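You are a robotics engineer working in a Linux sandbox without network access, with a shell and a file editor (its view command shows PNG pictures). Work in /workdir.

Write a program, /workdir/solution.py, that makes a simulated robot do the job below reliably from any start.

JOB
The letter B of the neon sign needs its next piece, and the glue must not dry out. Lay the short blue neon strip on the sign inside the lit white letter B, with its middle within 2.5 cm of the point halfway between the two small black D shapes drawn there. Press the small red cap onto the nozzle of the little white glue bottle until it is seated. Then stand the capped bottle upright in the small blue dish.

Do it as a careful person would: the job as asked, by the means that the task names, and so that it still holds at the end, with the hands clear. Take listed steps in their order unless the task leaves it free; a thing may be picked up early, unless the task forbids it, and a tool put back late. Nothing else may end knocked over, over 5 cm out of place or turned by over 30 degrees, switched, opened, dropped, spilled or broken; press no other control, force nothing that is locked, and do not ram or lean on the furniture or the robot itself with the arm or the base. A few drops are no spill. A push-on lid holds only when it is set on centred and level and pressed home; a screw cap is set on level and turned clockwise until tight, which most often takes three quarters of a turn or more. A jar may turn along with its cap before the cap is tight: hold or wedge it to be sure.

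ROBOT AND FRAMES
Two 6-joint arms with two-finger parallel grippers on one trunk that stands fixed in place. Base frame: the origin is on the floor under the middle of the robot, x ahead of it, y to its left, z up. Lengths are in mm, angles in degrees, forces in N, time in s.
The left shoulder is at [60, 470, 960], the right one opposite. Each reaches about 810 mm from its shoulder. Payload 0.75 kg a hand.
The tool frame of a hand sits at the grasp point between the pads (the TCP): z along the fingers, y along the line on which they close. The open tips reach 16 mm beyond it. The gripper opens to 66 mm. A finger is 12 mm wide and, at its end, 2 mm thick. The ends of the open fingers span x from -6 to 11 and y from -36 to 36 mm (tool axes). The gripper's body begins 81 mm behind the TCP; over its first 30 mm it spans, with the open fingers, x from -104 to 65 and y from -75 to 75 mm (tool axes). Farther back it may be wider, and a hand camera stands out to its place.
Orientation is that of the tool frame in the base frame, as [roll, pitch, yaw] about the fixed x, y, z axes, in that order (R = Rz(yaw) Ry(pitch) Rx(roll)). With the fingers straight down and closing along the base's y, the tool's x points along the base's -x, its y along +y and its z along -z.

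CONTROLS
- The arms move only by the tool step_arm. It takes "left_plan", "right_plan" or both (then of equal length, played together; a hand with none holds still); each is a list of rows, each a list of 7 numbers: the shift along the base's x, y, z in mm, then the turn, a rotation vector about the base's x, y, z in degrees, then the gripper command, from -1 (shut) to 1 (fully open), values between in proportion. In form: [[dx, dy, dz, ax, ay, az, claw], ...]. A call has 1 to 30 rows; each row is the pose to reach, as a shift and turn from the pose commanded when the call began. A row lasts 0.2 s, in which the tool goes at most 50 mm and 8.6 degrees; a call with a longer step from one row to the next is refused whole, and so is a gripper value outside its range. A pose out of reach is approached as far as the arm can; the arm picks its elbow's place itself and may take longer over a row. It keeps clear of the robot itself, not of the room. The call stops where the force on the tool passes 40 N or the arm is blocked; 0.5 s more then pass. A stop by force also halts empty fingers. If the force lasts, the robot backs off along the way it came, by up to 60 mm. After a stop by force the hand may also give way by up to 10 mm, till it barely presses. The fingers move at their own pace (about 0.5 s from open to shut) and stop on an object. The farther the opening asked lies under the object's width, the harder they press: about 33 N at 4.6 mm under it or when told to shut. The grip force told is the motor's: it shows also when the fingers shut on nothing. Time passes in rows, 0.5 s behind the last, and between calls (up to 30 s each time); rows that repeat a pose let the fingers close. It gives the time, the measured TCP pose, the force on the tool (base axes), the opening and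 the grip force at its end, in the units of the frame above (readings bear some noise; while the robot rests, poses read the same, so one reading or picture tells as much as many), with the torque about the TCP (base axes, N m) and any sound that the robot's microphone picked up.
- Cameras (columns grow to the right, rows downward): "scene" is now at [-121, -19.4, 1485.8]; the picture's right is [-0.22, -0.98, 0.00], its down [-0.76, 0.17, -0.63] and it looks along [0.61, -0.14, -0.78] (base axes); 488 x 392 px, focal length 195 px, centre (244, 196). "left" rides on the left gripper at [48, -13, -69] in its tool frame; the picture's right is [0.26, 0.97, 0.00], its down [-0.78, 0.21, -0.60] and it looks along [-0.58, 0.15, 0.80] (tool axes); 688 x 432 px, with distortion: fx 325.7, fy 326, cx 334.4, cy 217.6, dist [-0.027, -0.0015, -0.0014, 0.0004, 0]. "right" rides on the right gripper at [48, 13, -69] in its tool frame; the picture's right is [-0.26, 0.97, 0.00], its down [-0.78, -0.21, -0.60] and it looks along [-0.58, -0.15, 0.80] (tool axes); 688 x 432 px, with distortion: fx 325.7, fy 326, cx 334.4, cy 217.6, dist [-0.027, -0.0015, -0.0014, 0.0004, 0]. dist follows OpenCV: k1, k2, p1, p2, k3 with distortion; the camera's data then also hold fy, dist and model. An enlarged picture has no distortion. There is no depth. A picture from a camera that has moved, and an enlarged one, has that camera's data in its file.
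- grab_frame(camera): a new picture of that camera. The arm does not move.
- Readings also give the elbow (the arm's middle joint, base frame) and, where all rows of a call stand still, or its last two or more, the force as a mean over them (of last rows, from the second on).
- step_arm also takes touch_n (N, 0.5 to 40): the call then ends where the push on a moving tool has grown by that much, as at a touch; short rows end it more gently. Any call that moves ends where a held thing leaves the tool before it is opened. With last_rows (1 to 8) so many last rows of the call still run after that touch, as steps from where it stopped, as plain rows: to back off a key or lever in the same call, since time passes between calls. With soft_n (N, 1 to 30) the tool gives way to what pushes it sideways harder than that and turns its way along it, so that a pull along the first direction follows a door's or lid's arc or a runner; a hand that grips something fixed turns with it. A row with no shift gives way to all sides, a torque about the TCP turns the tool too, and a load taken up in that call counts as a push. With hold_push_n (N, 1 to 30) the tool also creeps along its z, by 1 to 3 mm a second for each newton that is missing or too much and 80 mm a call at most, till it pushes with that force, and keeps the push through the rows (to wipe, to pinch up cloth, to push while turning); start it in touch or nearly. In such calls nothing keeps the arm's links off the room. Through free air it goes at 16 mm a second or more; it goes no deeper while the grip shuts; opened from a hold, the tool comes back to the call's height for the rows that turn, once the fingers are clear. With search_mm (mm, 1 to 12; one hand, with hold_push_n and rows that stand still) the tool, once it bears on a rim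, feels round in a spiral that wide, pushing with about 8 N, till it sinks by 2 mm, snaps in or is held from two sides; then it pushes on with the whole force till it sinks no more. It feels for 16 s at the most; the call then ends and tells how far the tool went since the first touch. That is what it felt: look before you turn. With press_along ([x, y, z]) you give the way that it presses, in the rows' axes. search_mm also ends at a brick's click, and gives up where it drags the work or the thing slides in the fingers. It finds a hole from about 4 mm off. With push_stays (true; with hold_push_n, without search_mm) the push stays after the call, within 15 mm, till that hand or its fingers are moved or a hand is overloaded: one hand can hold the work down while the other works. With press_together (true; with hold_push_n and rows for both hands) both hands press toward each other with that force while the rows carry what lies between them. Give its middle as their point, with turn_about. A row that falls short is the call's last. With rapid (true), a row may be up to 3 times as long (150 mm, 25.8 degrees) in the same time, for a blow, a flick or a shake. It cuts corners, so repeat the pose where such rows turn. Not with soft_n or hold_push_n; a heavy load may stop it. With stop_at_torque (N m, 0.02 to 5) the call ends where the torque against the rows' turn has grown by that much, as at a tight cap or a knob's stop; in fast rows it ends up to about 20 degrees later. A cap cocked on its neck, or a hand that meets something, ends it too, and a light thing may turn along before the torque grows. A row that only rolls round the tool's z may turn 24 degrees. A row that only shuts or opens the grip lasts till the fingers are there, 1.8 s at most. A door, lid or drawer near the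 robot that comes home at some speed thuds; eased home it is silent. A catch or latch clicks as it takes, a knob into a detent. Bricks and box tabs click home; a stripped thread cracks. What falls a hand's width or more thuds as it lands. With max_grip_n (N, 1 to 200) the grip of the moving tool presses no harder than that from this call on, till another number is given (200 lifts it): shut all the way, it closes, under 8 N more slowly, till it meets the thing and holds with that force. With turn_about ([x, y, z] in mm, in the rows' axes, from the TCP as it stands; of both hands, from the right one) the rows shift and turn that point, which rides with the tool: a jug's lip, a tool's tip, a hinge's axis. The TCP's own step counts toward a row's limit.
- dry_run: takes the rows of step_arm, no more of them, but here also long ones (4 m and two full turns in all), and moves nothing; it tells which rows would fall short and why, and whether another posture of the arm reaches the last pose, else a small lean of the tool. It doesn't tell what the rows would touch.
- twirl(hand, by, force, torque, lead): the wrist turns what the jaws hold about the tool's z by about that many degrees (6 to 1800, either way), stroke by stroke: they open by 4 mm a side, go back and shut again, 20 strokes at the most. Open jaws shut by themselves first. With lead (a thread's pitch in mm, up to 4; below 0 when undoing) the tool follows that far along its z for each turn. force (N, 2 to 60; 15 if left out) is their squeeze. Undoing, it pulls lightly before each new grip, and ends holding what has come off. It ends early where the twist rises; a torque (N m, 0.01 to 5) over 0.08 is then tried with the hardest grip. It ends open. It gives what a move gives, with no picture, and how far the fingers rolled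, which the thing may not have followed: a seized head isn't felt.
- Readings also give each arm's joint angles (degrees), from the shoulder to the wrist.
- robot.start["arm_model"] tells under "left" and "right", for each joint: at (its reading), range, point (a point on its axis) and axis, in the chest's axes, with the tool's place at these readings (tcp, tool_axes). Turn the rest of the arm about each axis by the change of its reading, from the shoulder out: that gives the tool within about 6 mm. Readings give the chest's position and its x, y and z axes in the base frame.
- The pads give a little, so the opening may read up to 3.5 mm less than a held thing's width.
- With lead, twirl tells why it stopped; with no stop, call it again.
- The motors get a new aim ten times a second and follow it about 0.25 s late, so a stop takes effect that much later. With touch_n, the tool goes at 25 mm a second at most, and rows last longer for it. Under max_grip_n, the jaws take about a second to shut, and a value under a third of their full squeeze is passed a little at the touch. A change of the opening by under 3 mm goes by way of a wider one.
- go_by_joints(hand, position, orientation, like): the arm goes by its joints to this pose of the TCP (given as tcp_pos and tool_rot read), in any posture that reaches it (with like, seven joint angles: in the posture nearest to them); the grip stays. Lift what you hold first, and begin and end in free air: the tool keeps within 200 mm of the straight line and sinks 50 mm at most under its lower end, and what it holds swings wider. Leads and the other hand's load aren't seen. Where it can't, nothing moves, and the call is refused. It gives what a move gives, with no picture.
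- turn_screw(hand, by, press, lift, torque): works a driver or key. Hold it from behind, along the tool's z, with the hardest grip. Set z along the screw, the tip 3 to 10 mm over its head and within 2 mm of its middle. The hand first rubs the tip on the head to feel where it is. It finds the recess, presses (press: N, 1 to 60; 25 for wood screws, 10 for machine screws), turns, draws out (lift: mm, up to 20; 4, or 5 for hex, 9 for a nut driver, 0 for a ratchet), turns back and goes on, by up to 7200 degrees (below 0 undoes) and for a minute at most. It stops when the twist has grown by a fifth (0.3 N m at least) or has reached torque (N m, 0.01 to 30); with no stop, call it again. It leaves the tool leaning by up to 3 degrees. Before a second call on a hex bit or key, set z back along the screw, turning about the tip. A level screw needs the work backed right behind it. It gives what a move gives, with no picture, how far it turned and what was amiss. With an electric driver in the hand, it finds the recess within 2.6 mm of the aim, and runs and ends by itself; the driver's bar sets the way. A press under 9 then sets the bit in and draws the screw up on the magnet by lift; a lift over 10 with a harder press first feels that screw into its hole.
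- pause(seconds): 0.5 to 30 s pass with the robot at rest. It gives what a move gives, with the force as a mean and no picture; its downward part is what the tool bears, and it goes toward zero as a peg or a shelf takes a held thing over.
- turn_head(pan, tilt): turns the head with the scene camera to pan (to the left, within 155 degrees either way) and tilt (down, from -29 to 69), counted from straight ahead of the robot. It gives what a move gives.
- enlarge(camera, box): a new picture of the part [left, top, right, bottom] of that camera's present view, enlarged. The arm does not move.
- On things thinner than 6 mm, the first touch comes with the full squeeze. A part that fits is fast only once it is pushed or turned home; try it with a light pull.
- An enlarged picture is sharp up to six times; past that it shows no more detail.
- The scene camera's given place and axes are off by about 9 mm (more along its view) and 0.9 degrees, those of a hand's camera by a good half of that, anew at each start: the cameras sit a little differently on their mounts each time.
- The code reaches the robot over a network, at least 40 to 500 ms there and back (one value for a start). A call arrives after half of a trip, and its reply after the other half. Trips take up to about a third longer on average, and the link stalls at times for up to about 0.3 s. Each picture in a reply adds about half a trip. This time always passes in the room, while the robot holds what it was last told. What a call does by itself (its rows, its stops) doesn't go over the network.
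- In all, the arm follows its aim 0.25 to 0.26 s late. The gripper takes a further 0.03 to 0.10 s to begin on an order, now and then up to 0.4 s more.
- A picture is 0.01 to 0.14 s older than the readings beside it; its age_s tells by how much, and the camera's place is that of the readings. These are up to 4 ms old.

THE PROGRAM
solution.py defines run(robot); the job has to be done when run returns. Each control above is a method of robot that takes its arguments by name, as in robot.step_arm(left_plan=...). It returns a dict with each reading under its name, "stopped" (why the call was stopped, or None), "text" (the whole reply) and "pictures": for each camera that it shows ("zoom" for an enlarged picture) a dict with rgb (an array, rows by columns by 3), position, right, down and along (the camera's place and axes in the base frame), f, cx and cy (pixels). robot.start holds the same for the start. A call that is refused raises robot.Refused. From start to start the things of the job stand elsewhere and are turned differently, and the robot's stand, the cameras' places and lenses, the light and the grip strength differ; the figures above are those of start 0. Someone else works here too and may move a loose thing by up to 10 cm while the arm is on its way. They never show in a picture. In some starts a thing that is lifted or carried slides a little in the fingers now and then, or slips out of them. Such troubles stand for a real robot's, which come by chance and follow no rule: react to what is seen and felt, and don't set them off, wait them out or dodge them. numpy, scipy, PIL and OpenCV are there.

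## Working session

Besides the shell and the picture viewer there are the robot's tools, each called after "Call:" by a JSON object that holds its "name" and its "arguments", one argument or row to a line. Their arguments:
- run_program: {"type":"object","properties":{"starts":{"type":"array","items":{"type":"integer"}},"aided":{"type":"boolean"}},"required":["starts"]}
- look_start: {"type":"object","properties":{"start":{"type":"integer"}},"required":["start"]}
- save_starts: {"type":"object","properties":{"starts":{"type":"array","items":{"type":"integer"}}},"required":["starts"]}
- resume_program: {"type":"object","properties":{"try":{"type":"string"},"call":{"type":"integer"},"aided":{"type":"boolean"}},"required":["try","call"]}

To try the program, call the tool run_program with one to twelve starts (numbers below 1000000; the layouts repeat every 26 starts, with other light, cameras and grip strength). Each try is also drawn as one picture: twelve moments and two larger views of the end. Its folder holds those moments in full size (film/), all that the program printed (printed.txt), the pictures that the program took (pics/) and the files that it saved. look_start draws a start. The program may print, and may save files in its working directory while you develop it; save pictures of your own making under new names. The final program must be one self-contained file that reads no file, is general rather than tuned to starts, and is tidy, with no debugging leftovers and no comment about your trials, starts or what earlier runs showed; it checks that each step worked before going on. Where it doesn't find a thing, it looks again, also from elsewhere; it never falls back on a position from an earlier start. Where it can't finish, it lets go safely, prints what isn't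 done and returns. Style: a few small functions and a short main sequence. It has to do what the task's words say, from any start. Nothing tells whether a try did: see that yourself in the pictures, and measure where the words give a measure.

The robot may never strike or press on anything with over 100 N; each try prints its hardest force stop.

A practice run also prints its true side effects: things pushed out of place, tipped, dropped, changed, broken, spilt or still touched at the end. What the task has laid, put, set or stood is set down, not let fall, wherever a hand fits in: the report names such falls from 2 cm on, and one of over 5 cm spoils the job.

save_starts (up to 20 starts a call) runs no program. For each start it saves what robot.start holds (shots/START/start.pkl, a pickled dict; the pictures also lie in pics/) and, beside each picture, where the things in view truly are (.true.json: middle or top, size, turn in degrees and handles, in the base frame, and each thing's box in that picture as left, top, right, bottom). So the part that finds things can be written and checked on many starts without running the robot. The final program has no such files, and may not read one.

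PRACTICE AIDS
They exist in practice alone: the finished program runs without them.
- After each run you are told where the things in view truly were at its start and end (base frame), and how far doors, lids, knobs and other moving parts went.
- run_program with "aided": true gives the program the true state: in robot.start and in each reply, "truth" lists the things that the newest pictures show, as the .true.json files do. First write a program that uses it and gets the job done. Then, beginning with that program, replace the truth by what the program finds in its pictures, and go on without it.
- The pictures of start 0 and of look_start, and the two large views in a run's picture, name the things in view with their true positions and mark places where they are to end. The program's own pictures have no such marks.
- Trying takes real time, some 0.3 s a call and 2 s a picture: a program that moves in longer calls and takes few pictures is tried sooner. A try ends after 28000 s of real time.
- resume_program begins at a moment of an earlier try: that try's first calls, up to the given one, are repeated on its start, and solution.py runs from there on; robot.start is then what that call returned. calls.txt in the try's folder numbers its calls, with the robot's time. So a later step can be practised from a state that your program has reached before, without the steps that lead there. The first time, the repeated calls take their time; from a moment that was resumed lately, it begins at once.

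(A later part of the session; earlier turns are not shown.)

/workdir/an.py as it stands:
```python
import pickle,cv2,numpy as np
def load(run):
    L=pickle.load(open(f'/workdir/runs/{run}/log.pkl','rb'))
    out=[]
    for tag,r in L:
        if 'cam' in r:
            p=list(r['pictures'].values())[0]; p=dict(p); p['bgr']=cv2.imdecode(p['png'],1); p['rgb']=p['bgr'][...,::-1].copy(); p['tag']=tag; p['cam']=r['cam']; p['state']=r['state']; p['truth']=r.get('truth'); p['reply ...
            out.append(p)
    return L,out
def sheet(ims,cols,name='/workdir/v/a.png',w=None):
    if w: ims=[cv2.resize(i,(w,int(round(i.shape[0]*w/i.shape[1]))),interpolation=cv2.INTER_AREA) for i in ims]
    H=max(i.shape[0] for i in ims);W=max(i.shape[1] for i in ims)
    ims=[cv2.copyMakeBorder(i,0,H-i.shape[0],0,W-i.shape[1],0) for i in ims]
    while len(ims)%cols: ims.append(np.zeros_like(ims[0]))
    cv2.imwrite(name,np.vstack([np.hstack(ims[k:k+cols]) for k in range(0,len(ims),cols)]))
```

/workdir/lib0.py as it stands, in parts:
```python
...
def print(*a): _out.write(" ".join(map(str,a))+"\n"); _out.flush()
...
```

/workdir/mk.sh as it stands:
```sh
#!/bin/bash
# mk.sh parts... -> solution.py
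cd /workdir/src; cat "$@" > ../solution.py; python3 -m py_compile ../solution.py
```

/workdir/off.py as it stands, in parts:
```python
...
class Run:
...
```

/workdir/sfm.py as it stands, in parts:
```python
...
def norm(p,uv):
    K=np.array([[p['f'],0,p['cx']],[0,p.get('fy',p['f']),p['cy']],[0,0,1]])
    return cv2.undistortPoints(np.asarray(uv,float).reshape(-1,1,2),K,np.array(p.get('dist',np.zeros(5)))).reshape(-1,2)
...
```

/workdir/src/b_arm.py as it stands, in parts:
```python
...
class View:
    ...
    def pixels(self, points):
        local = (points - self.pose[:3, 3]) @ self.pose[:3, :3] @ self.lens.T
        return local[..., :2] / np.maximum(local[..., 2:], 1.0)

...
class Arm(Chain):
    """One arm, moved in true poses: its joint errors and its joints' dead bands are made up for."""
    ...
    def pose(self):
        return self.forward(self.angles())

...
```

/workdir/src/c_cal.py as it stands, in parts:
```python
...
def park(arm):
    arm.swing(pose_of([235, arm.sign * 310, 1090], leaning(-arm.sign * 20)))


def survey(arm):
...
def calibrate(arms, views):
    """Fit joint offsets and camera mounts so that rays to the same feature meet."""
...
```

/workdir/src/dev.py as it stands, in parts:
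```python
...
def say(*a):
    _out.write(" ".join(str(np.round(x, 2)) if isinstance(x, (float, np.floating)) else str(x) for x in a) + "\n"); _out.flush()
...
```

Call:
{"name": "resume_program", "arguments": {
  "try": "007_start0",
  "call": 60,
  "aided": true
}}

```text
start 0: the program ran to its end; ended at 191 s after 40 calls; force stops 1, the hardest at 40 N; side effects: glue is still touched; glue/cap is still touched; picture: runs/011_start0/film.png
truly, at the start (base frame, mm): blue neon piece middle [578.0, -20.0, 860.0], turned 0.0 degrees; neon sign middle [578.0, -426.0, 857.0], turned -90.0 degrees; glue bottle middle [432.0, 52.0, 890.0], turned 13.0 degrees; dish for end caps top [388.0, 183.0, 854.0], turned 82.0 degrees; glue cap middle [380.0, -60.0, 866.0], turned -90.0 degrees; silicone end cap middle [350.0, -393.0, 857.0], turned -120.0 degrees; nearly used up roll of clear tape middle [572.0, 78.0, 873.0], turned -90.0 degrees; short jack lead middle [579.0, 166.0, 852.0]; iron cord middle [617.0, 140.0, 888.0]; yellow and black pliers middle [622.0, -171.0, 859.0], turned -67.0 degrees; power jack with screw terminals middle [612.0, 171.0, 856.0], turned 160.0 degrees; tube of solder wire middle [500.0, 370.0, 857.0], turned -4.0 degrees; moving handle of the yellow and black pliers middle [637.0, -158.0, 859.0], turned to -0.0 degrees (shut 0.0, open 32.0)
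truly, at the end (base frame, mm): blue neon piece middle [578.0, -20.0, 860.0], turned 0.0 degrees; neon sign middle [578.0, -426.0, 857.0], turned -90.0 degrees; glue bottle middle [432.0, 51.0, 890.0], turned 13.0 degrees; dish for end caps top [388.0, 183.0, 854.0], turned 82.0 degrees; glue cap middle [432.0, 51.0, 917.0], turned -102.0 degrees; nearly used up roll of clear tape middle [572.0, 78.0, 873.0], turned -90.0 degrees; short jack lead middle [579.0, 166.0, 852.0]; iron cord middle [617.0, 140.0, 888.0]; power jack with screw terminals middle [612.0, 171.0, 856.0], turned 160.0 degrees; orange side pliers middle [655.0, 222.0, 855.0], turned 11.0 degrees; moving handle of the orange side pliers middle [643.0, 242.0, 855.0], turned to 0.0 degrees (shut 0.0, open 32.0); soldering station switch middle [746.0, 18.0, 887.0], turned to 12.0 degrees (shut -12.0, open 12.0); grinding wheel middle [373.0, 545.0, 915.0], turned to 0.0 degrees (shut 0.0, open 360.0); temperature dial middle [764.0, 29.0, 916.0], turned to 180.0 degrees (shut 0.0, open 270.0); tube of solder wire middle [500.0, 370.0, 857.0], turned -4.0 degrees; black side pliers middle [672.0, -243.0, 859.0], turned -93.0 degrees
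truly, parts that move: moving handle of the yellow and black pliers turns from 0 (shut) to 32 (open) degrees: -0 at the start, -0 to -0 on the way, -0 at the end; grinding wheel turns from 0 (shut) to 360 (open) degrees: 0 at the start, 0 to 0 on the way, 0 at the end; moving handle of the black side pliers turns from 0 (shut) to 32 (open) degrees: 0 at the start, 0 to 0 on the way, 0 at the end; soldering station switch turns from -12 (shut) to 12 (open) degrees: 12 at the start, 12 to 12 on the way, 12 at the end; moving handle of the orange side pliers turns from 0 (shut) to 32 (open) degrees: 0 at the start, 0 to 0 on the way, 0 at the end; temperature dial turns from 0 (shut) to 270 (open) degrees: 180 at the start, 180 to 180 on the way, 180 at the end
ck (most recent call last):
  File "solution.py", line 390, in run
    try: _main(p)
         ~~~~~^^^
  File "solution.py", line 338, in run
    a.play([(a.aim + aim) / 2, aim, aim, aim]); st(a, F, at(48)); say('     lead', a.aim - a.read_angles(), a.reading('mean force'), a.reading('ft_torque')); see()
                                                                                                            ~~~~~~~~~^^^^^^^^^^^^^^
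  File "solution.py", line 154, in reading
    return self.reply[f"{self.side}_{name}"]
           ~~~~~~~~~~^^^^^^^^^^^^^^^^^^^^^^^
KeyError: 'right_mean force'
```

```bash
cd /workdir; cat runs/011_start0/out.txt | cut -c1-300
```

```text
12 4 [374.76 -69.92 877.99] [-1.   -0.73 -2.32  0.05  0.07  0.33] F [1.7, 3.2, 6.6] w 36.0 0.1
6 5 [376.47 -68.88 875.59] [ 0.71  0.31  1.28  0.3  -0.28 -0.11] F [1.4, -0.7, 6.0] w 36.0 0.1
0 6 [374.79 -69.16 869.24] [-0.96  0.02  0.92  0.01  0.01  0.21] F [-0.3, -2.4, 10.3] w 35.9 0.1
-2 7 [374.89 -69.26 869.24] [-0.87 -0.08  2.92  0.01  0.01  0.21] F [-8.8, -10.2, 9.4] w 35.9 0.1
shut 9 [374.91 -68.86 869.24] [-0.85  0.32  0.92  0.07  0.06 -0.05] F [-4.9, -4.8, 10.7] w 19.4 22.5
held [ 3.48  0.   19.65]
up 10 [378.55 -69.63 968.86] [ 2.79 -0.45  0.54 -0.54 -0.19 -0.23] F [-0.7, 1.1, -8.1] w 18.8 20.7
over 11 [427.66  43.52 970.14] [-2.17  1.58 -4.55 -0.04  0.1  -0.65] F [-16.8, -23.5, -6.7] w 18.8 21.2
over 12 [430.18  41.73 958.02] [ 0.34 -0.21 -3.67 -0.2   0.26 -0.18] F [5.9, 8.4, 6.5] w 18.8 20.5
over 13 [429.39  41.64 950.72] [-0.44 -0.29 -3.97 -0.36  0.41  0.36] F [13.0, 18.4, 2.3] w 18.8 20.7
      true [432.0, 52.0, 947.0] 1 [432.0, 52.0, 890.0] 0 [31.0, 31.0, 80.0]
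78 15 [430.56  41.99 949.1 ] [ 0.73  0.05  1.4   0.08 -0.18 -0.09] F [19.4, 26.6, 2.0] w 18.8 20.5
71 16 [428.75  41.82 938.3 ] [-1.09 -0.12 -2.39 -0.02  0.02  0.21] F [15.9, 20.2, 2.4] w 18.8 20.7
64 17 [430.42  41.53 937.59] [ 0.59 -0.4   3.9   0.22 -0.18 -0.27] F [1.6, 4.4, 4.2] w 18.8 20.6
58 18 [429.52  42.06 927.68] [-0.32  0.13 -0.01  0.18  0.1   0.06] F [4.2, 5.5, 5.4] w 18.8 20.5
      true [432.0, 53.0, 924.0] 0 [432.0, 52.0, 890.0] 0 [31.0, 31.0, 80.0]
55 20 [430.07  41.24 926.27] [ 0.23 -0.7   1.58 -0.34 -0.4   0.09] F [-4.5, -7.8, 2.3] w 18.8 20.3
      true [433.0, 52.0, 923.0] 1 [432.0, 52.0, 890.0] 1 [31.0, 31.0, 80.0]
52 22 [430.31  43.1  925.37] [ 0.47  1.16  3.68  0.38 -0.29 -0.  ] F [7.6, 11.4, 8.9] w 18.5 20.0
      true [434.0, 54.0, 922.0] 4 [432.0, 53.0, 890.0] 1 [31.0, 31.0, 80.0]
3 24 [429.1   40.74 923.74] [-0.74 -1.19  6.05 -0.19  0.28 -0.08] F [-3.3, -4.9, 3.8] w 18.5 19.3
     lead [ 0.26  1.25 -0.75 -1.51  0.34  1.03] [-3.0, -3.07, 4.75] [0.4, -0.31, -0.06]
      true [433.0, 52.0, 920.0] 5 [432.0, 51.0, 890.0] 1 [31.0, 31.0, 80.0]
   SOUND 26 heard snap
6 26 [428.69  39.83 920.69] [-1.15 -2.11  3.   -0.53  0.32 -0.07] F [1.5, 2.1, 8.4] w 18.4 19.2
     lead [ 0.26  1.66 -0.89 -1.41  0.65  0.96] [0.51, 1.8, 7.81] [0.3, -0.07, 0.02]
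      true [432.0, 50.0, 917.0] 2 [432.0, 50.0, 890.0] 1 [31.0, 31.0, 80.0]
9 28 [428.99  40.12 919.4 ] [-0.84 -1.82  1.71 -0.67  0.32  0.09] F [2.3, 4.6, 14.9] w 18.3 19.7
     lead [ 0.27  1.93 -0.44 -1.36  0.47  1.07] [2.91, 5.59, 13.57] [-0.38, 0.12, -0.02]
      true [432.0, 50.0, 917.0] 1 [432.0, 50.0, 890.0] 0 [31.0, 31.0, 80.0]
12 30 [428.97  40.13 919.28] [-0.87 -1.8   1.59 -0.54  0.33  0.14] F [-7.6, -9.6, 11.3] w 18.3 19.0
     lead [ 0.31  2.38 -0.12 -1.44  0.4   1.25] [-6.78, -7.42, 12.17] [0.34, -0.37, -0.02]
      true [432.0, 50.0, 917.0] 0 [432.0, 50.0, 890.0] 0 [31.0, 31.0, 80.0]
15 32 [429.27  40.34 918.78] [-0.57 -1.59  1.09 -0.4   0.33 -0.21] F [-2.5, -3.1, 16.6] w 18.3 19.0
     lead [ 0.32  2.79  0.16 -1.38  0.47  0.97] [-1.73, -2.18, 17.45] [0.19, -0.06, 0.0]
      true [432.0, 51.0, 917.0] 0 [432.0, 51.0, 890.0] 0 [31.0, 31.0, 80.0]
18 34 [428.95  39.84 916.39] [-0.89 -2.09 -1.3  -0.53  0.32 -0.15] F [-5.9, -8.4, 16.6] w 18.3 18.4
     lead [ 0.33  3.2   0.11 -1.29  0.74  0.87] [-3.28, -4.22, 17.62] [0.34, -0.43, 0.01]
      true [432.0, 50.0, 917.0] 0 [432.0, 50.0, 890.0] 0 [31.0, 31.0, 80.0]
21 36 [429.23  40.57 915.57] [-0.61 -1.37 -2.12 -0.3   0.14 -0.13] F [11.3, 15.5, 28.6] w 18.4 19.3
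     lead [ 0.31  3.69  0.14 -1.2   1.19  0.74] [11.67, 15.94, 28.78] [-0.45, 0.27, 0.04]
      true [432.0, 51.0, 917.0] 0 [432.0, 51.0, 890.0] 0 [31.0, 31.0, 80.0]
24 38 [429.02  40.26 915.27] [-0.82 -1.67 -2.43 -0.38  0.21  0.07] F [-3.1, -3.6, 24.1] w 18.3 18.7
     lead [ 0.34  4.2   0.29 -1.25  1.3   0.9 ] [-0.94, -1.61, 24.23] [0.42, -0.34, -0.03]
      true [432.0, 50.0, 917.0] 0 [432.0, 51.0, 890.0] 0 [31.0, 31.0, 80.0]
   STOPPED 40 stopped in row 3 (right hand): the force on the tool passed its limit at 40 N (the readings are from after the stop); the commanded pose is now the measured one
27 40 [429.12  40.06 916.06] [-0.72 -1.87 -1.63 -0.38  0.21  0.07] F [-9.8, -13.2, -3.2] w 18.3 19.7
Traceback (most recent call last):
  File "solution.py", line 390, in run
    try: _main(p)
         ~~~~~^^^
  File "solution.py", line 338, in run
    a.play([(a.aim + aim) / 2, aim, aim, aim]); st(a, F, at(48)); say('     lead', a.aim - a.read_angles(), a.reading('mean force'), a.reading('ft_torque')); see()
                                                                                                            ~~~~~~~~~^^^^^^^^^^^^^^
  File "solution.py", line 154, in reading
    return self.reply[f"{self.side}_{name}"]
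           ~~~~~~~~~~^^^^^^^^^^^^^^^^^^^^^^^
KeyError: 'right_mean force'
```

```bash
cd /workdir; cat > src/x3.py <<'E'


def run(robot):
    arms = [Arm(robot, s) for s in ('left', 'right')]
    for a in arms: park(a)
    views = [v for a in arms for v in survey(a)]
    calibrate(arms, views)
    for a in arms: say(a.errors)
E
./mk.sh a_geom.py b_arm.py c_cal.py x3.py dev.py; python3 - <<'E'
import json,glob
for s in range(26):
    T={}
    for f in glob.glob(f'/workdir/shots/{s}/pics/*.true.json'):
        d=json.load(open(f)); d=d if isinstance(d,list) else d.get('things',d.get('truth',list(d.values())[0]))
        for t in d: T[t['name']]=t
    g=lambda n:[int(x) for x in (T[n].get('centre') or T[n].get('top'))[:2]] if n in T else None
    print(s,'strip',g('blue neon piece'),'cap',g('glue cap'),'bot',g('glue bottle'),'dish',g('dish for end caps'),T.get('dish for end caps',{}).get('yaw'))
E
```

```text
0 strip [578, -20] cap [380, -60] bot [432, 52] dish [388, 183] 82.0
1 strip [528, 30] cap [330, -10] bot [312, 112] dish [344, 243] -2.0
2 strip [578, -20] cap [380, -60] bot [370, 59] dish [394, 266] -60.0
3 strip [528, 30] cap [330, -10] bot [350, 107] dish [361, 199] -85.0
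4 strip [578, -120] cap [380, -160] bot [373, 20] dish [443, -16] 91.0
5 strip [578, 80] cap [380, 40] bot [408, 184] dish [409, 277] -18.0
6 strip [578, -20] cap [380, -60] bot [430, 49] dish [406, 130] -4.0
7 strip [578, -120] cap [380, -160] bot [377, 31] dish [398, 171] -100.0
8 strip [628, 80] cap [430, 40] bot [433, 175] dish [445, 341] 115.0
9 strip [578, -70] cap [380, -110] bot [385, 44] dish [405, 157] 82.0
10 strip [578, 30] cap [380, -10] bot [423, 101] dish [425, 188] -177.0
11 strip [578, 80] cap [380, 40] bot [420, 130] dish [424, 220] 8.0
12 strip [578, -20] cap [380, -60] bot [420, 30] dish [390, 131] 74.0
13 strip [578, -20] cap [380, -60] bot [372, 83] dish [413, 165] 162.0
14 strip [528, 30] cap [330, -10] bot [363, 100] dish [391, 188] 147.0
15 strip [578, -120] cap [380, -160] bot [365, 30] dish [446, 28] 89.0
16 strip [578, -120] cap [380, -160] bot [379, -18] dish [398, 141] 98.0
17 strip [528, 30] cap [330, -10] bot [370, 80] dish [384, 183] -24.0
18 strip [628, -70] cap [430, -110] bot [470, 13] dish [457, 148] 91.0
19 strip [628, -70] cap [430, -110] bot [439, 9] dish [455, 106] 88.0
20 strip [628, -120] cap [430, -160] bot [434, 58] dish [518, 26] 76.0
21 strip [528, 80] cap [330, 40] bot [370, 130] dish [389, 224] 43.0
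22 strip [628, -120] cap [430, -160] bot [470, -70] dish [445, 17] -164.0
23 strip None cap [380, -110] bot [422, 2] dish [393, 97] -147.0
24 strip [578, -20] cap [380, -60] bot [367, 78] dish [396, 172] 170.0
25 strip [528, 30] cap [330, -10] bot [359, 99] dish [408, 182] -151.0
```

Call:
{"name": "run_program", "arguments": {
  "starts": [1,4,8,20,22,21,15,18],
  "aided": true
}}

```text
start 1: the program ran to its end; ended at 89 s after 44 calls; force stops 0; side effects: none; picture: runs/012_start1/film.png
truly, at the start (base frame, mm): blue neon piece middle [528.0, 30.0, 860.0], turned 0.0 degrees; neon sign middle [528.0, -376.0, 857.0], turned -90.0 degrees; glue bottle middle [312.0, 112.0, 890.0], turned 177.0 degrees; dish for end caps top [344.0, 243.0, 854.0], turned -2.0 degrees; neon flex coil middle [444.0, -719.0, 888.0], turned -90.0 degrees; neon flex end middle [311.0, -476.0, 865.0]; glue cap middle [330.0, -10.0, 866.0], turned -90.0 degrees; nearly used up roll of clear tape middle [522.0, 128.0, 873.0], turned -90.0 degrees; yellow bottle top middle [526.0, 148.0, 855.0], turned -90.0 degrees; short jack lead middle [529.0, 216.0, 852.0]; iron cord middle [567.0, 190.0, 888.0]; power jack with screw terminals middle [562.0, 221.0, 856.0], turned 160.0 degrees; tube of solder wire middle [450.0, 420.0, 857.0], turned -4.0 degrees; battery strip tester middle [390.0, -980.0, 870.0], turned -90.0 degrees; orange side pliers middle [605.0, 272.0, 855.0], turned 11.0 degrees; segment middle [481.0, -364.0, 860.0], turned to 0.0 degrees (shut -60.0, open 60.0)
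truly, at the end (base frame, mm): blue neon piece middle [528.0, 30.0, 860.0], turned 0.0 degrees; neon sign middle [528.0, -376.0, 857.0], turned -90.0 degrees; glue bottle middle [312.0, 112.0, 890.0], turned 177.0 degrees; dish for end caps top [344.0, 243.0, 854.0], turned -2.0 degrees; silicone end cap middle [300.0, -343.0, 857.0], turned -120.0 degrees; neon flex end middle [311.0, -476.0, 865.0]; tube of solder wire middle [450.0, 420.0, 857.0], turned -4.0 degrees; longer bendable neon piece middle [484.0, -332.0, 860.0], turned -96.0 degrees; segment middle [483.0, -344.0, 860.0], turned to 0.0 degrees (shut -60.0, open 60.0); segment middle [482.0, -354.0, 860.0], turned to 0.0 degrees (shut -60.0, open 60.0); segment middle [481.0, -364.0, 860.0], turned to 0.0 degrees (shut -60.0, open 60.0); grinding wheel middle [323.0, 595.0, 915.0], turned to 0.0 degrees (shut 0.0, open 360.0); glue cap middle [330.0, -10.0, 866.0], turned -90.0 degrees; short jack lead middle [529.0, 216.0, 852.0]; white pen cup top [518.0, 538.0, 854.0], turned -90.0 degrees; nearly used up roll of clear tape middle [522.0, 128.0, 873.0], turned -90.0 degrees
truly, parts that move: segment turns from -60 (shut) to 60 (open) degrees: 0 at the start, 0 to 0 on the way, 0 at the end; grinding wheel turns from 0 (shut) to 360 (open) degrees: 0 at the start, 0 to 0 on the way, 0 at the end; tester switch turns from -12 (shut) to 12 (open) degrees: -12 at the start, -12 to -12 on the way, -12 at the end; moving handle of the orange side pliers turns from 0 (shut) to 32 (open) degrees: 0 at the start, 0 to 0 on the way, 0 at the end; moving handle of the yellow and black pliers turns from 0 (shut) to 32 (open) degrees: -0 at the start, -0 to -0 on the way, -0 at the end; soldering station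 switch turns from -12 (shut) to 12 (open) degrees: 12 at the start, 12 to 12 on the way, 12 at the end; segment turns from -60 (shut) to 60 (open) degrees: 0 at the start, 0 to 0 on the way, 0 at the end; segment turns from -60 (shut) to 60 (open) degrees: 0 at the start, 0 to 0 on the way, 0 at the end

start 4: the program ran to its end; ended at 74 s after 44 calls; force stops 0; side effects: none; picture: runs/012_start4/film.png
truly, at the start (base frame, mm): blue neon piece middle [578.0, -120.0, 860.0], turned 0.0 degrees; neon sign middle [578.0, -526.0, 857.0], turned -90.0 degrees; glue bottle middle [373.0, 20.0, 890.0], turned -58.0 degrees; dish for end caps top [443.0, -16.0, 854.0], turned 91.0 degrees; glue cap middle [380.0, -160.0, 866.0], turned -90.0 degrees; nearly used up roll of clear tape middle [572.0, -22.0, 873.0], turned -90.0 degrees; short jack lead middle [579.0, 66.0, 852.0]; tube of solder wire middle [500.0, 270.0, 857.0], turned -4.0 degrees; iron cord middle [617.0, 40.0, 888.0]; power jack with screw terminals middle [612.0, 71.0, 856.0], turned 160.0 degrees; silicone end cap middle [350.0, -493.0, 857.0], turned -120.0 degrees; orange side pliers middle [655.0, 122.0, 855.0], turned 11.0 degrees; moving handle of the orange side pliers middle [643.0, 142.0, 855.0], turned to 0.0 degrees (shut 0.0, open 32.0); grinding wheel middle [373.0, 445.0, 915.0], turned to 0.0 degrees (shut 0.0, open 360.0); yellow and black pliers middle [622.0, -271.0, 859.0], turned -67.0 degrees; cap of the black marker middle [538.0, 407.0, 986.0], turned -152.0 degrees
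truly, at the end (base frame, mm): blue neon piece middle [578.0, -120.0, 860.0], turned 0.0 degrees; neon sign middle [578.0, -526.0, 857.0], turned -90.0 degrees; glue bottle middle [373.0, 20.0, 890.0], turned -58.0 degrees; dish for end caps top [443.0, -16.0, 854.0], turned 91.0 degrees; grinding wheel middle [373.0, 445.0, 915.0], turned to 0.0 degrees (shut 0.0, open 360.0); glue cap middle [380.0, -160.0, 866.0], turned -90.0 degrees; silicone end cap middle [350.0, -493.0, 857.0], turned -120.0 degrees; cap of the black marker middle [538.0, 407.0, 986.0], turned -152.0 degrees; cap of the white paint marker middle [547.0, 426.0, 1006.0], turned -155.0 degrees; tube of solder wire middle [500.0, 270.0, 857.0], turned -4.0 degrees; cap of the green capped pen middle [588.0, 423.0, 1000.0], turned -169.0 degrees; white pen cup top [568.0, 388.0, 854.0], turned -90.0 degrees; neon flex end middle [361.0, -626.0, 865.0]; longer bendable neon piece middle [534.0, -482.0, 860.0], turned -96.0 degrees; yellow and black pliers middle [622.0, -271.0, 859.0], turned -67.0 degrees
truly, parts that move: moving handle of the orange side pliers turns from 0 (shut) to 32 (open) degrees: 0 at the start, 0 to 0 on the way, 0 at the end; grinding wheel turns from 0 (shut) to 360 (open) degrees: 0 at the start, 0 to 0 on the way, 0 at the end; temperature dial turns from 0 (shut) to 270 (open) degrees: 180 at the start, 180 to 180 on the way, 180 at the end; soldering station switch turns from -12 (shut) to 12 (open) degrees: 12 at the start, 12 to 12 on the way, 12 at the end; moving handle of the yellow and black pliers turns from 0 (shut) to 32 (open) degrees: -0 at the start, -0 to -0 on the way, -0 at the end; segment turns from -60 (shut) to 60 (open) degrees: 0 at the start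, 0 to 0 on the way, 0 at the end; moving handle of the black side pliers turns from 0 (shut) to 32 (open) degrees: 0 at the start, 0 to 0 on the way, 0 at the end

start 8: the program ran to its end; ended at 75 s after 44 calls; force stops 0; side effects: none; picture: runs/012_start8/film.png
truly, at the start (base frame, mm): blue neon piece middle [628.0, 80.0, 860.0], turned 0.0 degrees; neon sign middle [628.0, -326.0, 857.0], turned -90.0 degrees; glue bottle middle [433.0, 175.0, 890.0], turned 67.0 degrees; dish for end caps top [445.0, 341.0, 854.0], turned 115.0 degrees; glue cap middle [430.0, 40.0, 866.0], turned -90.0 degrees; tube of solder wire middle [550.0, 470.0, 857.0], turned -4.0 degrees; nearly used up roll of clear tape middle [622.0, 178.0, 873.0], turned -90.0 degrees; yellow and black pliers middle [672.0, -71.0, 859.0], turned -67.0 degrees; short jack lead middle [629.0, 266.0, 852.0]; grinding wheel middle [423.0, 645.0, 915.0], turned to 0.0 degrees (shut 0.0, open 360.0); longer bendable neon piece middle [584.0, -282.0, 860.0], turned -96.0 degrees; iron cord middle [667.0, 240.0, 888.0]
truly, at the end (base frame, mm): blue neon piece middle [628.0, 80.0, 860.0], turned 0.0 degrees; neon sign middle [628.0, -326.0, 857.0], turned -90.0 degrees; glue bottle middle [433.0, 175.0, 890.0], turned 67.0 degrees; dish for end caps top [445.0, 341.0, 854.0], turned 115.0 degrees; silicone end cap middle [400.0, -293.0, 857.0], turned -120.0 degrees; neon flex end middle [410.0, -426.0, 865.0]; glue cap middle [430.0, 40.0, 866.0], turned -90.0 degrees; segment middle [581.0, -315.0, 860.0], turned to 0.0 degrees (shut -60.0, open 60.0); segment middle [582.0, -304.0, 860.0], turned to 0.0 degrees (shut -60.0, open 60.0); segment middle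 [583.0, -294.0, 860.0], turned to 0.0 degrees (shut -60.0, open 60.0); longer bendable neon piece middle [584.0, -282.0, 860.0], turned -96.0 degrees; grinding wheel middle [423.0, 645.0, 915.0], turned to 0.0 degrees (shut 0.0, open 360.0)
truly, parts that move: grinding wheel turns from 0 (shut) to 360 (open) degrees: 0 at the start, 0 to 0 on the way, 0 at the end; segment turns from -60 (shut) to 60 (open) degrees: 0 at the start, 0 to 0 on the way, 0 at the end; segment turns from -60 (shut) to 60 (open) degrees: 0 at the start, 0 to 0 on the way, 0 at the end; segment turns from -60 (shut) to 60 (open) degrees: 0 at the start, 0 to 0 on the way, 0 at the end; moving handle of the orange side pliers turns from 0 (shut) to 32 (open) degrees: 0 at the start, 0 to 0 on the way, 0 at the end; moving handle of the yellow and black pliers turns from 0 (shut) to 32 (open) degrees: -0 at the start, -0 to -0 on the way, -0 at the end; soldering station switch turns from -12 (shut) to 12 (open) degrees: 12 at the start, 12 to 12 on the way, 12 at the end; temperature dial turns from 0 (shut) to 270 (open) degrees: 180 at the start, 180 to 180 on the way, 180 at the end

start 20: the program ran to its end; ended at 74 s after 44 calls; force stops 0; side effects: none; picture: runs/012_start20/film.png
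truly, at the start (base frame, mm): blue neon piece middle [628.0, -120.0, 860.0], turned 0.0 degrees; neon sign middle [628.0, -526.0, 857.0], turned -90.0 degrees; glue bottle middle [434.0, 58.0, 890.0], turned 5.0 degrees; dish for end caps top [518.0, 26.0, 854.0], turned 76.0 degrees; glue cap middle [430.0, -160.0, 866.0], turned -90.0 degrees; tube of solder wire middle [550.0, 270.0, 857.0], turned -4.0 degrees; silicone end cap middle [400.0, -493.0, 857.0], turned -120.0 degrees; nearly used up roll of clear tape middle [622.0, -22.0, 873.0], turned -90.0 degrees; grinding wheel middle [423.0, 445.0, 915.0], turned to 0.0 degrees (shut 0.0, open 360.0); short jack lead middle [629.0, 66.0, 852.0]; yellow and black pliers middle [672.0, -271.0, 859.0], turned -67.0 degrees; iron cord middle [667.0, 40.0, 888.0]; power jack with screw terminals middle [662.0, 71.0, 856.0], turned 160.0 degrees; moving handle of the yellow and black pliers middle [687.0, -258.0, 859.0], turned to -0.0 degrees (shut 0.0, open 32.0)
truly, at the end (base frame, mm): blue neon piece middle [628.0, -120.0, 860.0], turned 0.0 degrees; neon sign middle [628.0, -526.0, 857.0], turned -90.0 degrees; glue bottle middle [434.0, 58.0, 890.0], turned 5.0 degrees; dish for end caps top [518.0, 26.0, 854.0], turned 76.0 degrees; grinding wheel middle [423.0, 445.0, 915.0], turned to 0.0 degrees (shut 0.0, open 360.0); glue cap middle [430.0, -160.0, 866.0], turned -90.0 degrees; silicone end cap middle [400.0, -493.0, 857.0], turned -120.0 degrees; cap of the black marker middle [588.0, 407.0, 986.0], turned -152.0 degrees; tube of solder wire middle [550.0, 270.0, 857.0], turned -4.0 degrees; cap of the green capped pen middle [638.0, 423.0, 1000.0], turned -169.0 degrees; neon flex end middle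 [411.0, -626.0, 865.0]; white pen cup top [618.0, 388.0, 854.0], turned -90.0 degrees
truly, parts that move: grinding wheel turns from 0 (shut) to 360 (open) degrees: 0 at the start, 0 to 0 on the way, 0 at the end; moving handle of the yellow and black pliers turns from 0 (shut) to 32 (open) degrees: -0 at the start, -0 to -0 on the way, -0 at the end; moving handle of the orange side pliers turns from 0 (shut) to 32 (open) degrees: 0 at the start, 0 to 0 on the way, 0 at the end; soldering station switch turns from -12 (shut) to 12 (open) degrees: 12 at the start, 12 to 12 on the way, 12 at the end; moving handle of the black side pliers turns from 0 (shut) to 32 (open) degrees: 0 at the start, 0 to 0 on the way, 0 at the end; temperature dial turns from 0 (shut) to 270 (open) degrees: 180 at the start, 180 to 180 on the way, 180 at the end

start 22: the program ran to its end; ended at 82 s after 44 calls; force stops 0; side effects: none; picture: runs/012_start22/film.png
truly, at the start (base frame, mm): blue neon piece middle [628.0, -120.0, 860.0], turned 0.0 degrees; neon sign middle [628.0, -526.0, 857.0], turned -90.0 degrees; glue bottle middle [470.0, -70.0, 890.0], turned -90.0 degrees; dish for end caps top [445.0, 17.0, 854.0], turned -164.0 degrees; glue cap middle [430.0, -160.0, 866.0], turned -90.0 degrees; silicone end cap middle [400.0, -493.0, 857.0], turned -120.0 degrees; yellow and black pliers middle [672.0, -271.0, 859.0], turned -67.0 degrees; nearly used up roll of clear tape middle [622.0, -22.0, 873.0], turned -90.0 degrees; tube of solder wire middle [550.0, 270.0, 857.0], turned -4.0 degrees; moving handle of the yellow and black pliers middle [687.0, -258.0, 859.0], turned to -0.0 degrees (shut 0.0, open 32.0); short jack lead middle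 [629.0, 66.0, 852.0]; iron cord middle [667.0, 40.0, 888.0]; power jack with screw terminals middle [662.0, 71.0, 856.0], turned 160.0 degrees; black side pliers middle [722.0, -343.0, 859.0], turned -93.0 degrees; grinding wheel middle [423.0, 445.0, 915.0], turned to 0.0 degrees (shut 0.0, open 360.0); neon flex end middle [411.0, -626.0, 865.0]
truly, at the end (base frame, mm): blue neon piece middle [628.0, -120.0, 860.0], turned 0.0 degrees; neon sign middle [628.0, -526.0, 857.0], turned -90.0 degrees; glue bottle middle [470.0, -70.0, 890.0], turned -90.0 degrees; dish for end caps top [445.0, 17.0, 854.0], turned -164.0 degrees; grinding wheel middle [423.0, 445.0, 915.0], turned to 0.0 degrees (shut 0.0, open 360.0); glue cap middle [430.0, -160.0, 866.0], turned -90.0 degrees; silicone end cap middle [400.0, -493.0, 857.0], turned -120.0 degrees; cap of the black marker middle [588.0, 407.0, 986.0], turned -152.0 degrees; cap of the white paint marker middle [597.0, 426.0, 1006.0], turned -155.0 degrees; tube of solder wire middle [550.0, 270.0, 857.0], turned -4.0 degrees; neon flex end middle [411.0, -626.0, 865.0]; cap of the green capped pen middle [638.0, 423.0, 1000.0], turned -169.0 degrees; white pen cup top [618.0, 388.0, 854.0], turned -90.0 degrees
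truly, parts that move: moving handle of the yellow and black pliers turns from 0 (shut) to 32 (open) degrees: -0 at the start, -0 to -0 on the way, -0 at the end; grinding wheel turns from 0 (shut) to 360 (open) degrees: 0 at the start, 0 to 0 on the way, 0 at the end; moving handle of the orange side pliers turns from 0 (shut) to 32 (open) degrees: 0 at the start, 0 to 0 on the way, 0 at the end; segment turns from -60 (shut) to 60 (open) degrees: 0 at the start, 0 to 0 on the way, 0 at the end; segment turns from -60 (shut) to 60 (open) degrees: 0 at the start, 0 to 0 on the way, 0 at the end; moving handle of the black side pliers turns from 0 (shut) to 32 (open) degrees: 0 at the start, 0 to 0 on the way, 0 at the end; soldering station switch turns from -12 (shut) to 12 (open) degrees: 12 at the start, 12 to 12 on the way, 12 at the end; temperature dial turns from 0 (shut) to 270 (open) degrees: 180 at the start, 180 to 180 on the way, 180 at the end

start 21: the program ran to its end; ended at 80 s after 44 calls; force stops 0; side effects: none; picture: runs/012_start21/film.png
truly, at the start (base frame, mm): blue neon piece middle [528.0, 80.0, 860.0], turned 0.0 degrees; neon sign middle [528.0, -326.0, 857.0], turned -90.0 degrees; glue bottle middle [370.0, 130.0, 890.0], turned -90.0 degrees; dish for end caps top [389.0, 224.0, 854.0], turned 43.0 degrees; glue cap middle [330.0, 40.0, 866.0], turned -90.0 degrees; nearly used up roll of clear tape middle [522.0, 178.0, 873.0], turned -90.0 degrees; yellow bottle top middle [526.0, 198.0, 855.0], turned -90.0 degrees; iron cord middle [567.0, 240.0, 888.0]; short jack lead middle [529.0, 266.0, 852.0]; power jack with screw terminals middle [562.0, 271.0, 856.0], turned 160.0 degrees; silicone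 end cap middle [300.0, -293.0, 857.0], turned -120.0 degrees; tube of solder wire middle [450.0, 470.0, 857.0], turned -4.0 degrees; orange side pliers middle [605.0, 322.0, 855.0], turned 11.0 degrees; yellow and black pliers middle [572.0, -71.0, 859.0], turned -67.0 degrees; moving handle of the orange side pliers middle [593.0, 342.0, 855.0], turned to 0.0 degrees (shut 0.0, open 32.0); moving handle of the yellow and black pliers middle [587.0, -58.0, 859.0], turned to -0.0 degrees (shut 0.0, open 32.0)
truly, at the end (base frame, mm): blue neon piece middle [528.0, 80.0, 860.0], turned 0.0 degrees; neon sign middle [528.0, -326.0, 857.0], turned -90.0 degrees; glue bottle middle [370.0, 130.0, 890.0], turned -90.0 degrees; dish for end caps top [389.0, 224.0, 854.0], turned 43.0 degrees; silicone end cap middle [300.0, -293.0, 857.0], turned -120.0 degrees; neon flex end middle [311.0, -426.0, 865.0]; segment middle [481.0, -314.0, 860.0], turned to 0.0 degrees (shut -60.0, open 60.0); segment middle [482.0, -304.0, 860.0], turned to 0.0 degrees (shut -60.0, open 60.0); segment middle [483.0, -294.0, 860.0], turned to 0.0 degrees (shut -60.0, open 60.0); longer bendable neon piece middle [484.0, -282.0, 860.0], turned -96.0 degrees; tube of solder wire middle [450.0, 470.0, 857.0], turned -4.0 degrees; glue cap middle [330.0, 40.0, 866.0], turned -90.0 degrees; nearly used up roll of clear tape middle [522.0, 178.0, 873.0], turned -90.0 degrees; grinding wheel middle [323.0, 645.0, 915.0], turned to 0.0 degrees (shut 0.0, open 360.0); yellow bottle top middle [526.0, 198.0, 855.0], turned -90.0 degrees; iron cord middle [567.0, 240.0, 888.0]
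truly, parts that move: moving handle of the orange side pliers turns from 0 (shut) to 32 (open) degrees: 0 at the start, 0 to 0 on the way, 0 at the end; moving handle of the yellow and black pliers turns from 0 (shut) to 32 (open) degrees: -0 at the start, -0 to -0 on the way, -0 at the end; grinding wheel turns from 0 (shut) to 360 (open) degrees: 0 at the start, 0 to 0 on the way, 0 at the end; soldering station switch turns from -12 (shut) to 12 (open) degrees: 12 at the start, 12 to 12 on the way, 12 at the end; segment turns from -60 (shut) to 60 (open) degrees: 0 at the start, 0 to 0 on the way, 0 at the end; segment turns from -60 (shut) to 60 (open) degrees: 0 at the start, 0 to 0 on the way, 0 at the end; segment turns from -60 (shut) to 60 (open) degrees: 0 at the start, 0 to 0 on the way, 0 at the end; temperature dial turns from 0 (shut) to 270 (open) degrees: 180 at the start, 180 to 180 on the way, 180 at the end

start 15: the program ran to its end; ended at 80 s after 44 calls; force stops 0; side effects: none; picture: runs/012_start15/film.png
truly, at the start (base frame, mm): blue neon piece middle [578.0, -120.0, 860.0], turned 0.0 degrees; neon sign middle [578.0, -526.0, 857.0], turned -90.0 degrees; glue bottle middle [365.0, 30.0, 890.0], turned -135.0 degrees; dish for end caps top [446.0, 28.0, 854.0], turned 89.0 degrees; glue cap middle [380.0, -160.0, 866.0], turned -90.0 degrees; yellow and black pliers middle [622.0, -271.0, 859.0], turned -67.0 degrees; silicone end cap middle [350.0, -493.0, 857.0], turned -120.0 degrees; moving handle of the yellow and black pliers middle [637.0, -258.0, 859.0], turned to -0.0 degrees (shut 0.0, open 32.0); nearly used up roll of clear tape middle [572.0, -22.0, 873.0], turned -90.0 degrees; tube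 of solder wire middle [500.0, 270.0, 857.0], turned -4.0 degrees; short jack lead middle [579.0, 66.0, 852.0]; iron cord middle [617.0, 40.0, 888.0]; black side pliers middle [672.0, -343.0, 859.0], turned -93.0 degrees; power jack with screw terminals middle [612.0, 71.0, 856.0], turned 160.0 degrees; grinding wheel middle [373.0, 445.0, 915.0], turned to 0.0 degrees (shut 0.0, open 360.0); moving handle of the black side pliers middle [690.0, -344.0, 859.0], turned to 0.0 degrees (shut 0.0, open 32.0)
truly, at the end (base frame, mm): blue neon piece middle [578.0, -120.0, 860.0], turned 0.0 degrees; neon sign middle [578.0, -526.0, 857.0], turned -90.0 degrees; glue bottle middle [365.0, 30.0, 890.0], turned -135.0 degrees; dish for end caps top [446.0, 28.0, 854.0], turned 89.0 degrees; grinding wheel middle [373.0, 445.0, 915.0], turned to 0.0 degrees (shut 0.0, open 360.0); glue cap middle [380.0, -160.0, 866.0], turned -90.0 degrees; silicone end cap middle [350.0, -493.0, 857.0], turned -120.0 degrees; cap of the black marker middle [538.0, 407.0, 986.0], turned -152.0 degrees; cap of the white paint marker middle [547.0, 426.0, 1006.0], turned -155.0 degrees; tube of solder wire middle [500.0, 270.0, 857.0], turned -4.0 degrees; cap of the green capped pen middle [588.0, 423.0, 1000.0], turned -169.0 degrees; white pen cup top [568.0, 388.0, 854.0], turned -90.0 degrees; neon flex end middle [361.0, -626.0, 865.0]; longer bendable neon piece middle [534.0, -482.0, 860.0], turned -96.0 degrees; segment middle [532.0, -504.0, 860.0], turned to 0.0 degrees (shut -60.0, open 60.0); segment middle [531.0, -514.0, 860.0], turned to 0.0 degrees (shut -60.0, open 60.0)
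truly, parts that move: moving handle of the yellow and black pliers turns from 0 (shut) to 32 (open) degrees: -0 at the start, -0 to -0 on the way, -0 at the end; grinding wheel turns from 0 (shut) to 360 (open) degrees: 0 at the start, 0 to 0 on the way, 0 at the end; moving handle of the black side pliers turns from 0 (shut) to 32 (open) degrees: 0 at the start, 0 to 0 on the way, 0 at the end; moving handle of the orange side pliers turns from 0 (shut) to 32 (open) degrees: 0 at the start, 0 to 0 on the way, 0 at the end; temperature dial turns from 0 (shut) to 270 (open) degrees: 180 at the start, 180 to 180 on the way, 180 at the end; soldering station switch turns from -12 (shut) to 12 (open) degrees: 12 at the start, 12 to 12 on the way, 12 at the end; segment turns from -60 (shut) to 60 (open) degrees: 0 at the start, 0 to 0 on the way, 0 at the end; segment turns from -60 (shut) to 60 (open) degrees: 0 at the start, 0 to 0 on the way, 0 at the end

start 18: the program ran to its end; ended at 76 s after 44 calls; force stops 0; side effects: none; picture: runs/012_start18/film.png
truly, at the start (base frame, mm): blue neon piece middle [628.0, -70.0, 860.0], turned 0.0 degrees; neon sign middle [628.0, -476.0, 857.0], turned -90.0 degrees; glue bottle middle [470.0, 13.0, 890.0], turned -156.0 degrees; dish for end caps top [457.0, 148.0, 854.0], turned 91.0 degrees; glue cap middle [430.0, -110.0, 866.0], turned -90.0 degrees; silicone end cap middle [400.0, -443.0, 857.0], turned -120.0 degrees; tube of solder wire middle [550.0, 320.0, 857.0], turned -4.0 degrees; nearly used up roll of clear tape middle [622.0, 28.0, 873.0], turned -90.0 degrees; short jack lead middle [629.0, 116.0, 852.0]; grinding wheel middle [423.0, 495.0, 915.0], turned to 0.0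 degrees (shut 0.0, open 360.0); iron cord middle [667.0, 90.0, 888.0]
truly, at the end (base frame, mm): blue neon piece middle [628.0, -70.0, 860.0], turned 0.0 degrees; neon sign middle [628.0, -476.0, 857.0], turned -90.0 degrees; glue bottle middle [470.0, 13.0, 890.0], turned -156.0 degrees; dish for end caps top [457.0, 148.0, 854.0], turned 91.0 degrees; silicone end cap middle [400.0, -443.0, 857.0], turned -120.0 degrees; grinding wheel middle [423.0, 495.0, 915.0], turned to 0.0 degrees (shut 0.0, open 360.0); glue cap middle [430.0, -110.0, 866.0], turned -90.0 degrees; neon flex end middle [410.0, -576.0, 865.0]; tube of solder wire middle [550.0, 320.0, 857.0], turned -4.0 degrees; cap of the black marker middle [588.0, 457.0, 986.0], turned -152.0 degrees; longer bendable neon piece middle [584.0, -432.0, 860.0], turned -96.0 degrees; segment middle [583.0, -444.0, 860.0], turned to 0.0 degrees (shut -60.0, open 60.0); segment middle [582.0, -454.0, 860.0], turned to 0.0 degrees (shut -60.0, open 60.0); white pen cup top [618.0, 438.0, 854.0], turned -90.0 degrees
truly, parts that move: grinding wheel turns from 0 (shut) to 360 (open) degrees: 0 at the start, 0 to 0 on the way, 0 at the end; segment turns from -60 (shut) to 60 (open) degrees: 0 at the start, 0 to 0 on the way, 0 at the end; moving handle of the orange side pliers turns from 0 (shut) to 32 (open) degrees: 0 at the start, 0 to 0 on the way, 0 at the end; soldering station switch turns from -12 (shut) to 12 (open) degrees: 12 at the start, 12 to 12 on the way, 12 at the end; temperature dial turns from 0 (shut) to 270 (open) degrees: 180 at the start, 180 to 180 on the way, 180 at the end; moving handle of the yellow and black pliers turns from 0 (shut) to 32 (open) degrees: -0 at the start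, -0 to -0 on the way, -0 at the end; segment turns from -60 (shut) to 60 (open) degrees: 0 at the start, 0 to 0 on the way, 0 at the end; segment turns from -60 (shut) to 60 (open) degrees: 0 at the start, 0 to 0 on the way, 0 at the end
```

```bash
cd /workdir; cat >> off.py <<'E'
def ortho(views, box, z, res=1.0):
    x0,x1,y0,y1=box
    X,Y=np.meshgrid(np.arange(x1,x0,-res),np.arange(y1,y0,-res),indexing='ij'); P=np.stack([X,Y,0*X+z],-1); out=[]
    for v in views:
        u=v.pixels(P).astype(np.float32); im=cv2.remap(v.rgb.astype(np.float32),u[...,0],u[...,1],cv2.INTER_LINEAR,borderValue=(np.nan,)*3)
        out.append(im)
    return np.array(out)
E
cat > t.py <<'E'
from off import *
import warnings; warnings.simplefilter('ignore')
ims=[]
for s in (1,4,8,20,22,21):
    r=Run(f'012_start{s}')
    O=ortho(r.views,(260,720,-260,420),854,1.0)
    O[np.nanmax(O,-1)<45]=np.nan
    ims.append(np.nan_to_num(np.nanmedian(O,0)).astype(np.uint8)[...,::-1])
sheet(ims,3,w=600)
E
python3 t.py; cat runs/012_*/out.txt
```

```text
[-0.04 -0.02  0.35  0.28 -1.05 -3.43 -0.94 -2.21  7.66 -0.52  0.04  0.11]
[ 0.93  0.44 -0.17 -2.94 -0.25 -1.69  2.7   0.09 -7.39 -0.25 -0.57 -0.05]
[ 1.14  0.09  0.42 -1.57 -1.34  0.94  1.43 -4.46 -0.97  0.3  -0.39 -0.03]
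[-0.87  0.04  0.38  0.97  1.59 -0.8   1.71  1.45 -4.54  0.37 -0.32 -0.02]
[ 0.43  0.14 -0.24 -0.2  -1.42 -2.29  2.44  0.57 -1.25  0.49 -0.43  0.07]
[ 1.72  0.03  0.17 -5.44 -0.37 -0.18  3.46 -2.5  -4.98  0.05  0.3  -0.01]
[-0.12 -0.42  0.31 -0.47 -0.05 -4.12  8.35 -1.22 -6.04 -0.35  0.55  0.13]
[ 0.14 -0.16 -0.38  0.54 -0.64  5.28  0.06 -1.68  0.28 -0.1   0.24  0.16]
[  1.48   0.09  -0.3   -1.65  -1.33  -0.51   7.29   1.3  -10.43  -0.73  -0.1    0.02]
[ -1.17   0.08  -0.2    0.89   2.88  -0.32 -12.62  -0.88   3.43  -0.23   0.45  -0.01]
[ 0.55  0.07  0.36 -2.03  0.81  2.29  3.36  1.33 -2.49 -0.02  0.3  -0.07]
[ 0.48  0.09  0.14 -1.11  0.78 -2.61 -1.4   1.35 -0.92  0.33 -0.05 -0.08]
[ 1.19  0.11 -0.18 -2.44 -1.14 -0.55  1.07  1.77 -1.55 -0.29 -0.04  0.02]
[-0.87  0.04 -0.23  1.63  0.99 -2.31 -6.78  0.55  5.77  0.76  0.15 -0.07]
[ 0.18  0.03 -0.01 -0.02 -1.79  1.44  6.09 -5.69  2.89 -0.22  0.62 -0.04]
[-0.64  0.1  -0.28  1.05 -0.57  4.91  0.2   2.48 -3.18 -0.06 -0.09  0.15]
```

View /workdir/v/a.png

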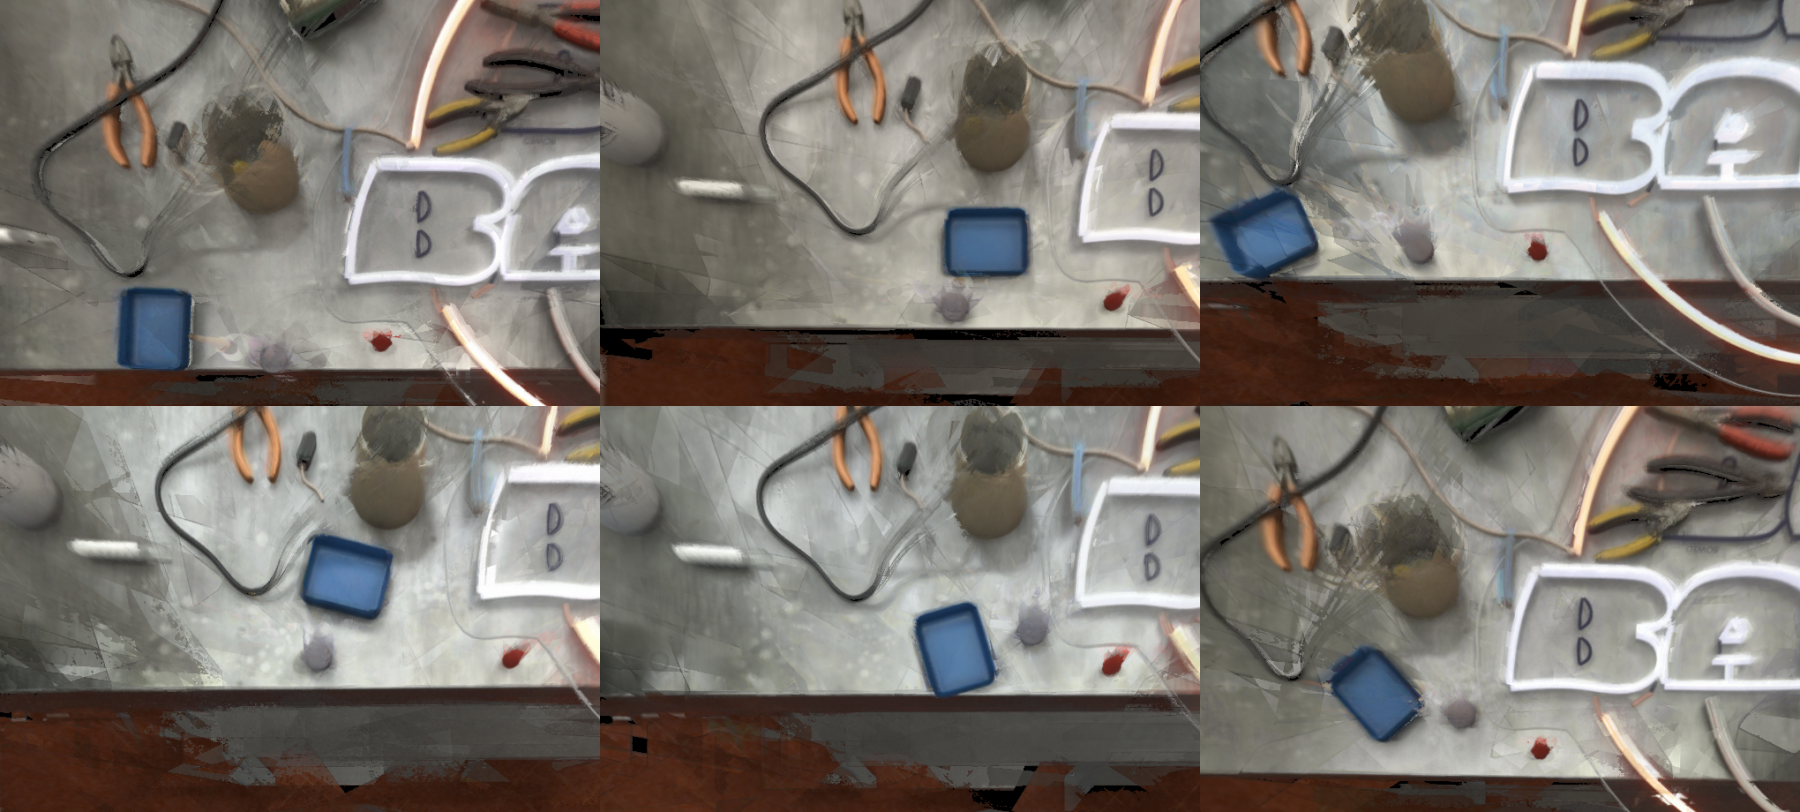

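```bash
cd /workdir; cat > t.py <<'E'
from off import *
rows=[]
for run in ['012_start1','012_start4','012_start8','012_start20','012_start22','012_start21','012_start15','012_start18','006_start0','006_start3']:
    r=Run(run); ims=[]
    for side in ('left','right'):
        V=[v for v in r.views[:20] if v.arm.side==side]
        px=np.concatenate([v.rgb[::4,::4].reshape(-1,3) for v in V]).astype(float); m=px.mean(1)
        px=px[(m>70)&(px.max(1)<240)&(np.ptp(px,axis=1)<0.3*m)]; tint=np.median(px/px.mean(1,keepdims=True),0); print(run,side,tint,np.median(px),end=' | ')
        for name,rad in (('glue bottle',50),('glue cap',28),('blue neon piece',55)):
            c=np.array(r.T[name]['centre'])
            def cost(v):
                u=v.pixels(c); d=np.linalg.norm(c-v.pose[:3,3]); ok=30<u[0]<650 and 30<u[1]<190 or (40<u[1]<260 and 260<u[0]<420)
                return d+1000*(not ok)
            v=min(V,key=cost); u=v.pixels(c); R=v.f*rad/np.linalg.norm(c-v.pose[:3,3])
            im=cv2.getRectSubPix(v.rgb,(int(2*R),int(2*R)),tuple(map(float,u))); im=cv2.resize(im,(150,150),interpolation=cv2.INTER_CUBIC)
            ims.append((im/tint).clip(0,255).astype(np.uint8)[::-1,::-1,::-1])
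    rows.append(np.hstack(ims)); print()
sheet(rows,2)
E
python3 t.py
```

```text
012_start1 left [1.02 1.01 0.96] 126.0 | 012_start1 right [1.04 1.   0.96] 140.0 | 
012_start4 left [1.04 1.01 0.95] 147.0 | 012_start4 right [1.04 1.01 0.94] 146.0 | 
012_start8 left [1.04 1.01 0.95] 150.0 | 012_start8 right [0.99 1.01 1.  ] 139.0 | 
012_start20 left [1.   1.02 0.98] 166.0 | 012_start20 right [1.02 1.01 0.97] 148.0 | 
012_start22 left [1.   1.01 0.98] 149.0 | 012_start22 right [1.01 1.01 0.98] 147.0 | 
012_start21 left [1.02 1.01 0.97] 141.0 | 012_start21 right [1.03 1.02 0.95] 144.0 | 
012_start15 left [1.05 1.02 0.93] 152.0 | 012_start15 right [1.03 1.01 0.95] 124.0 | 
012_start18 left [0.99 1.01 0.99] 155.0 | 012_start18 right [1.04 1.01 0.94] 147.0 | 
006_start0 left [1.05 1.01 0.94] 155.0 | 006_start0 right [1.01 1.01 0.97] 144.0 | 
006_start3 left [1.05 1.01 0.94] 134.0 | 006_start3 right [1.06 1.01 0.93] 131.0 | 
```

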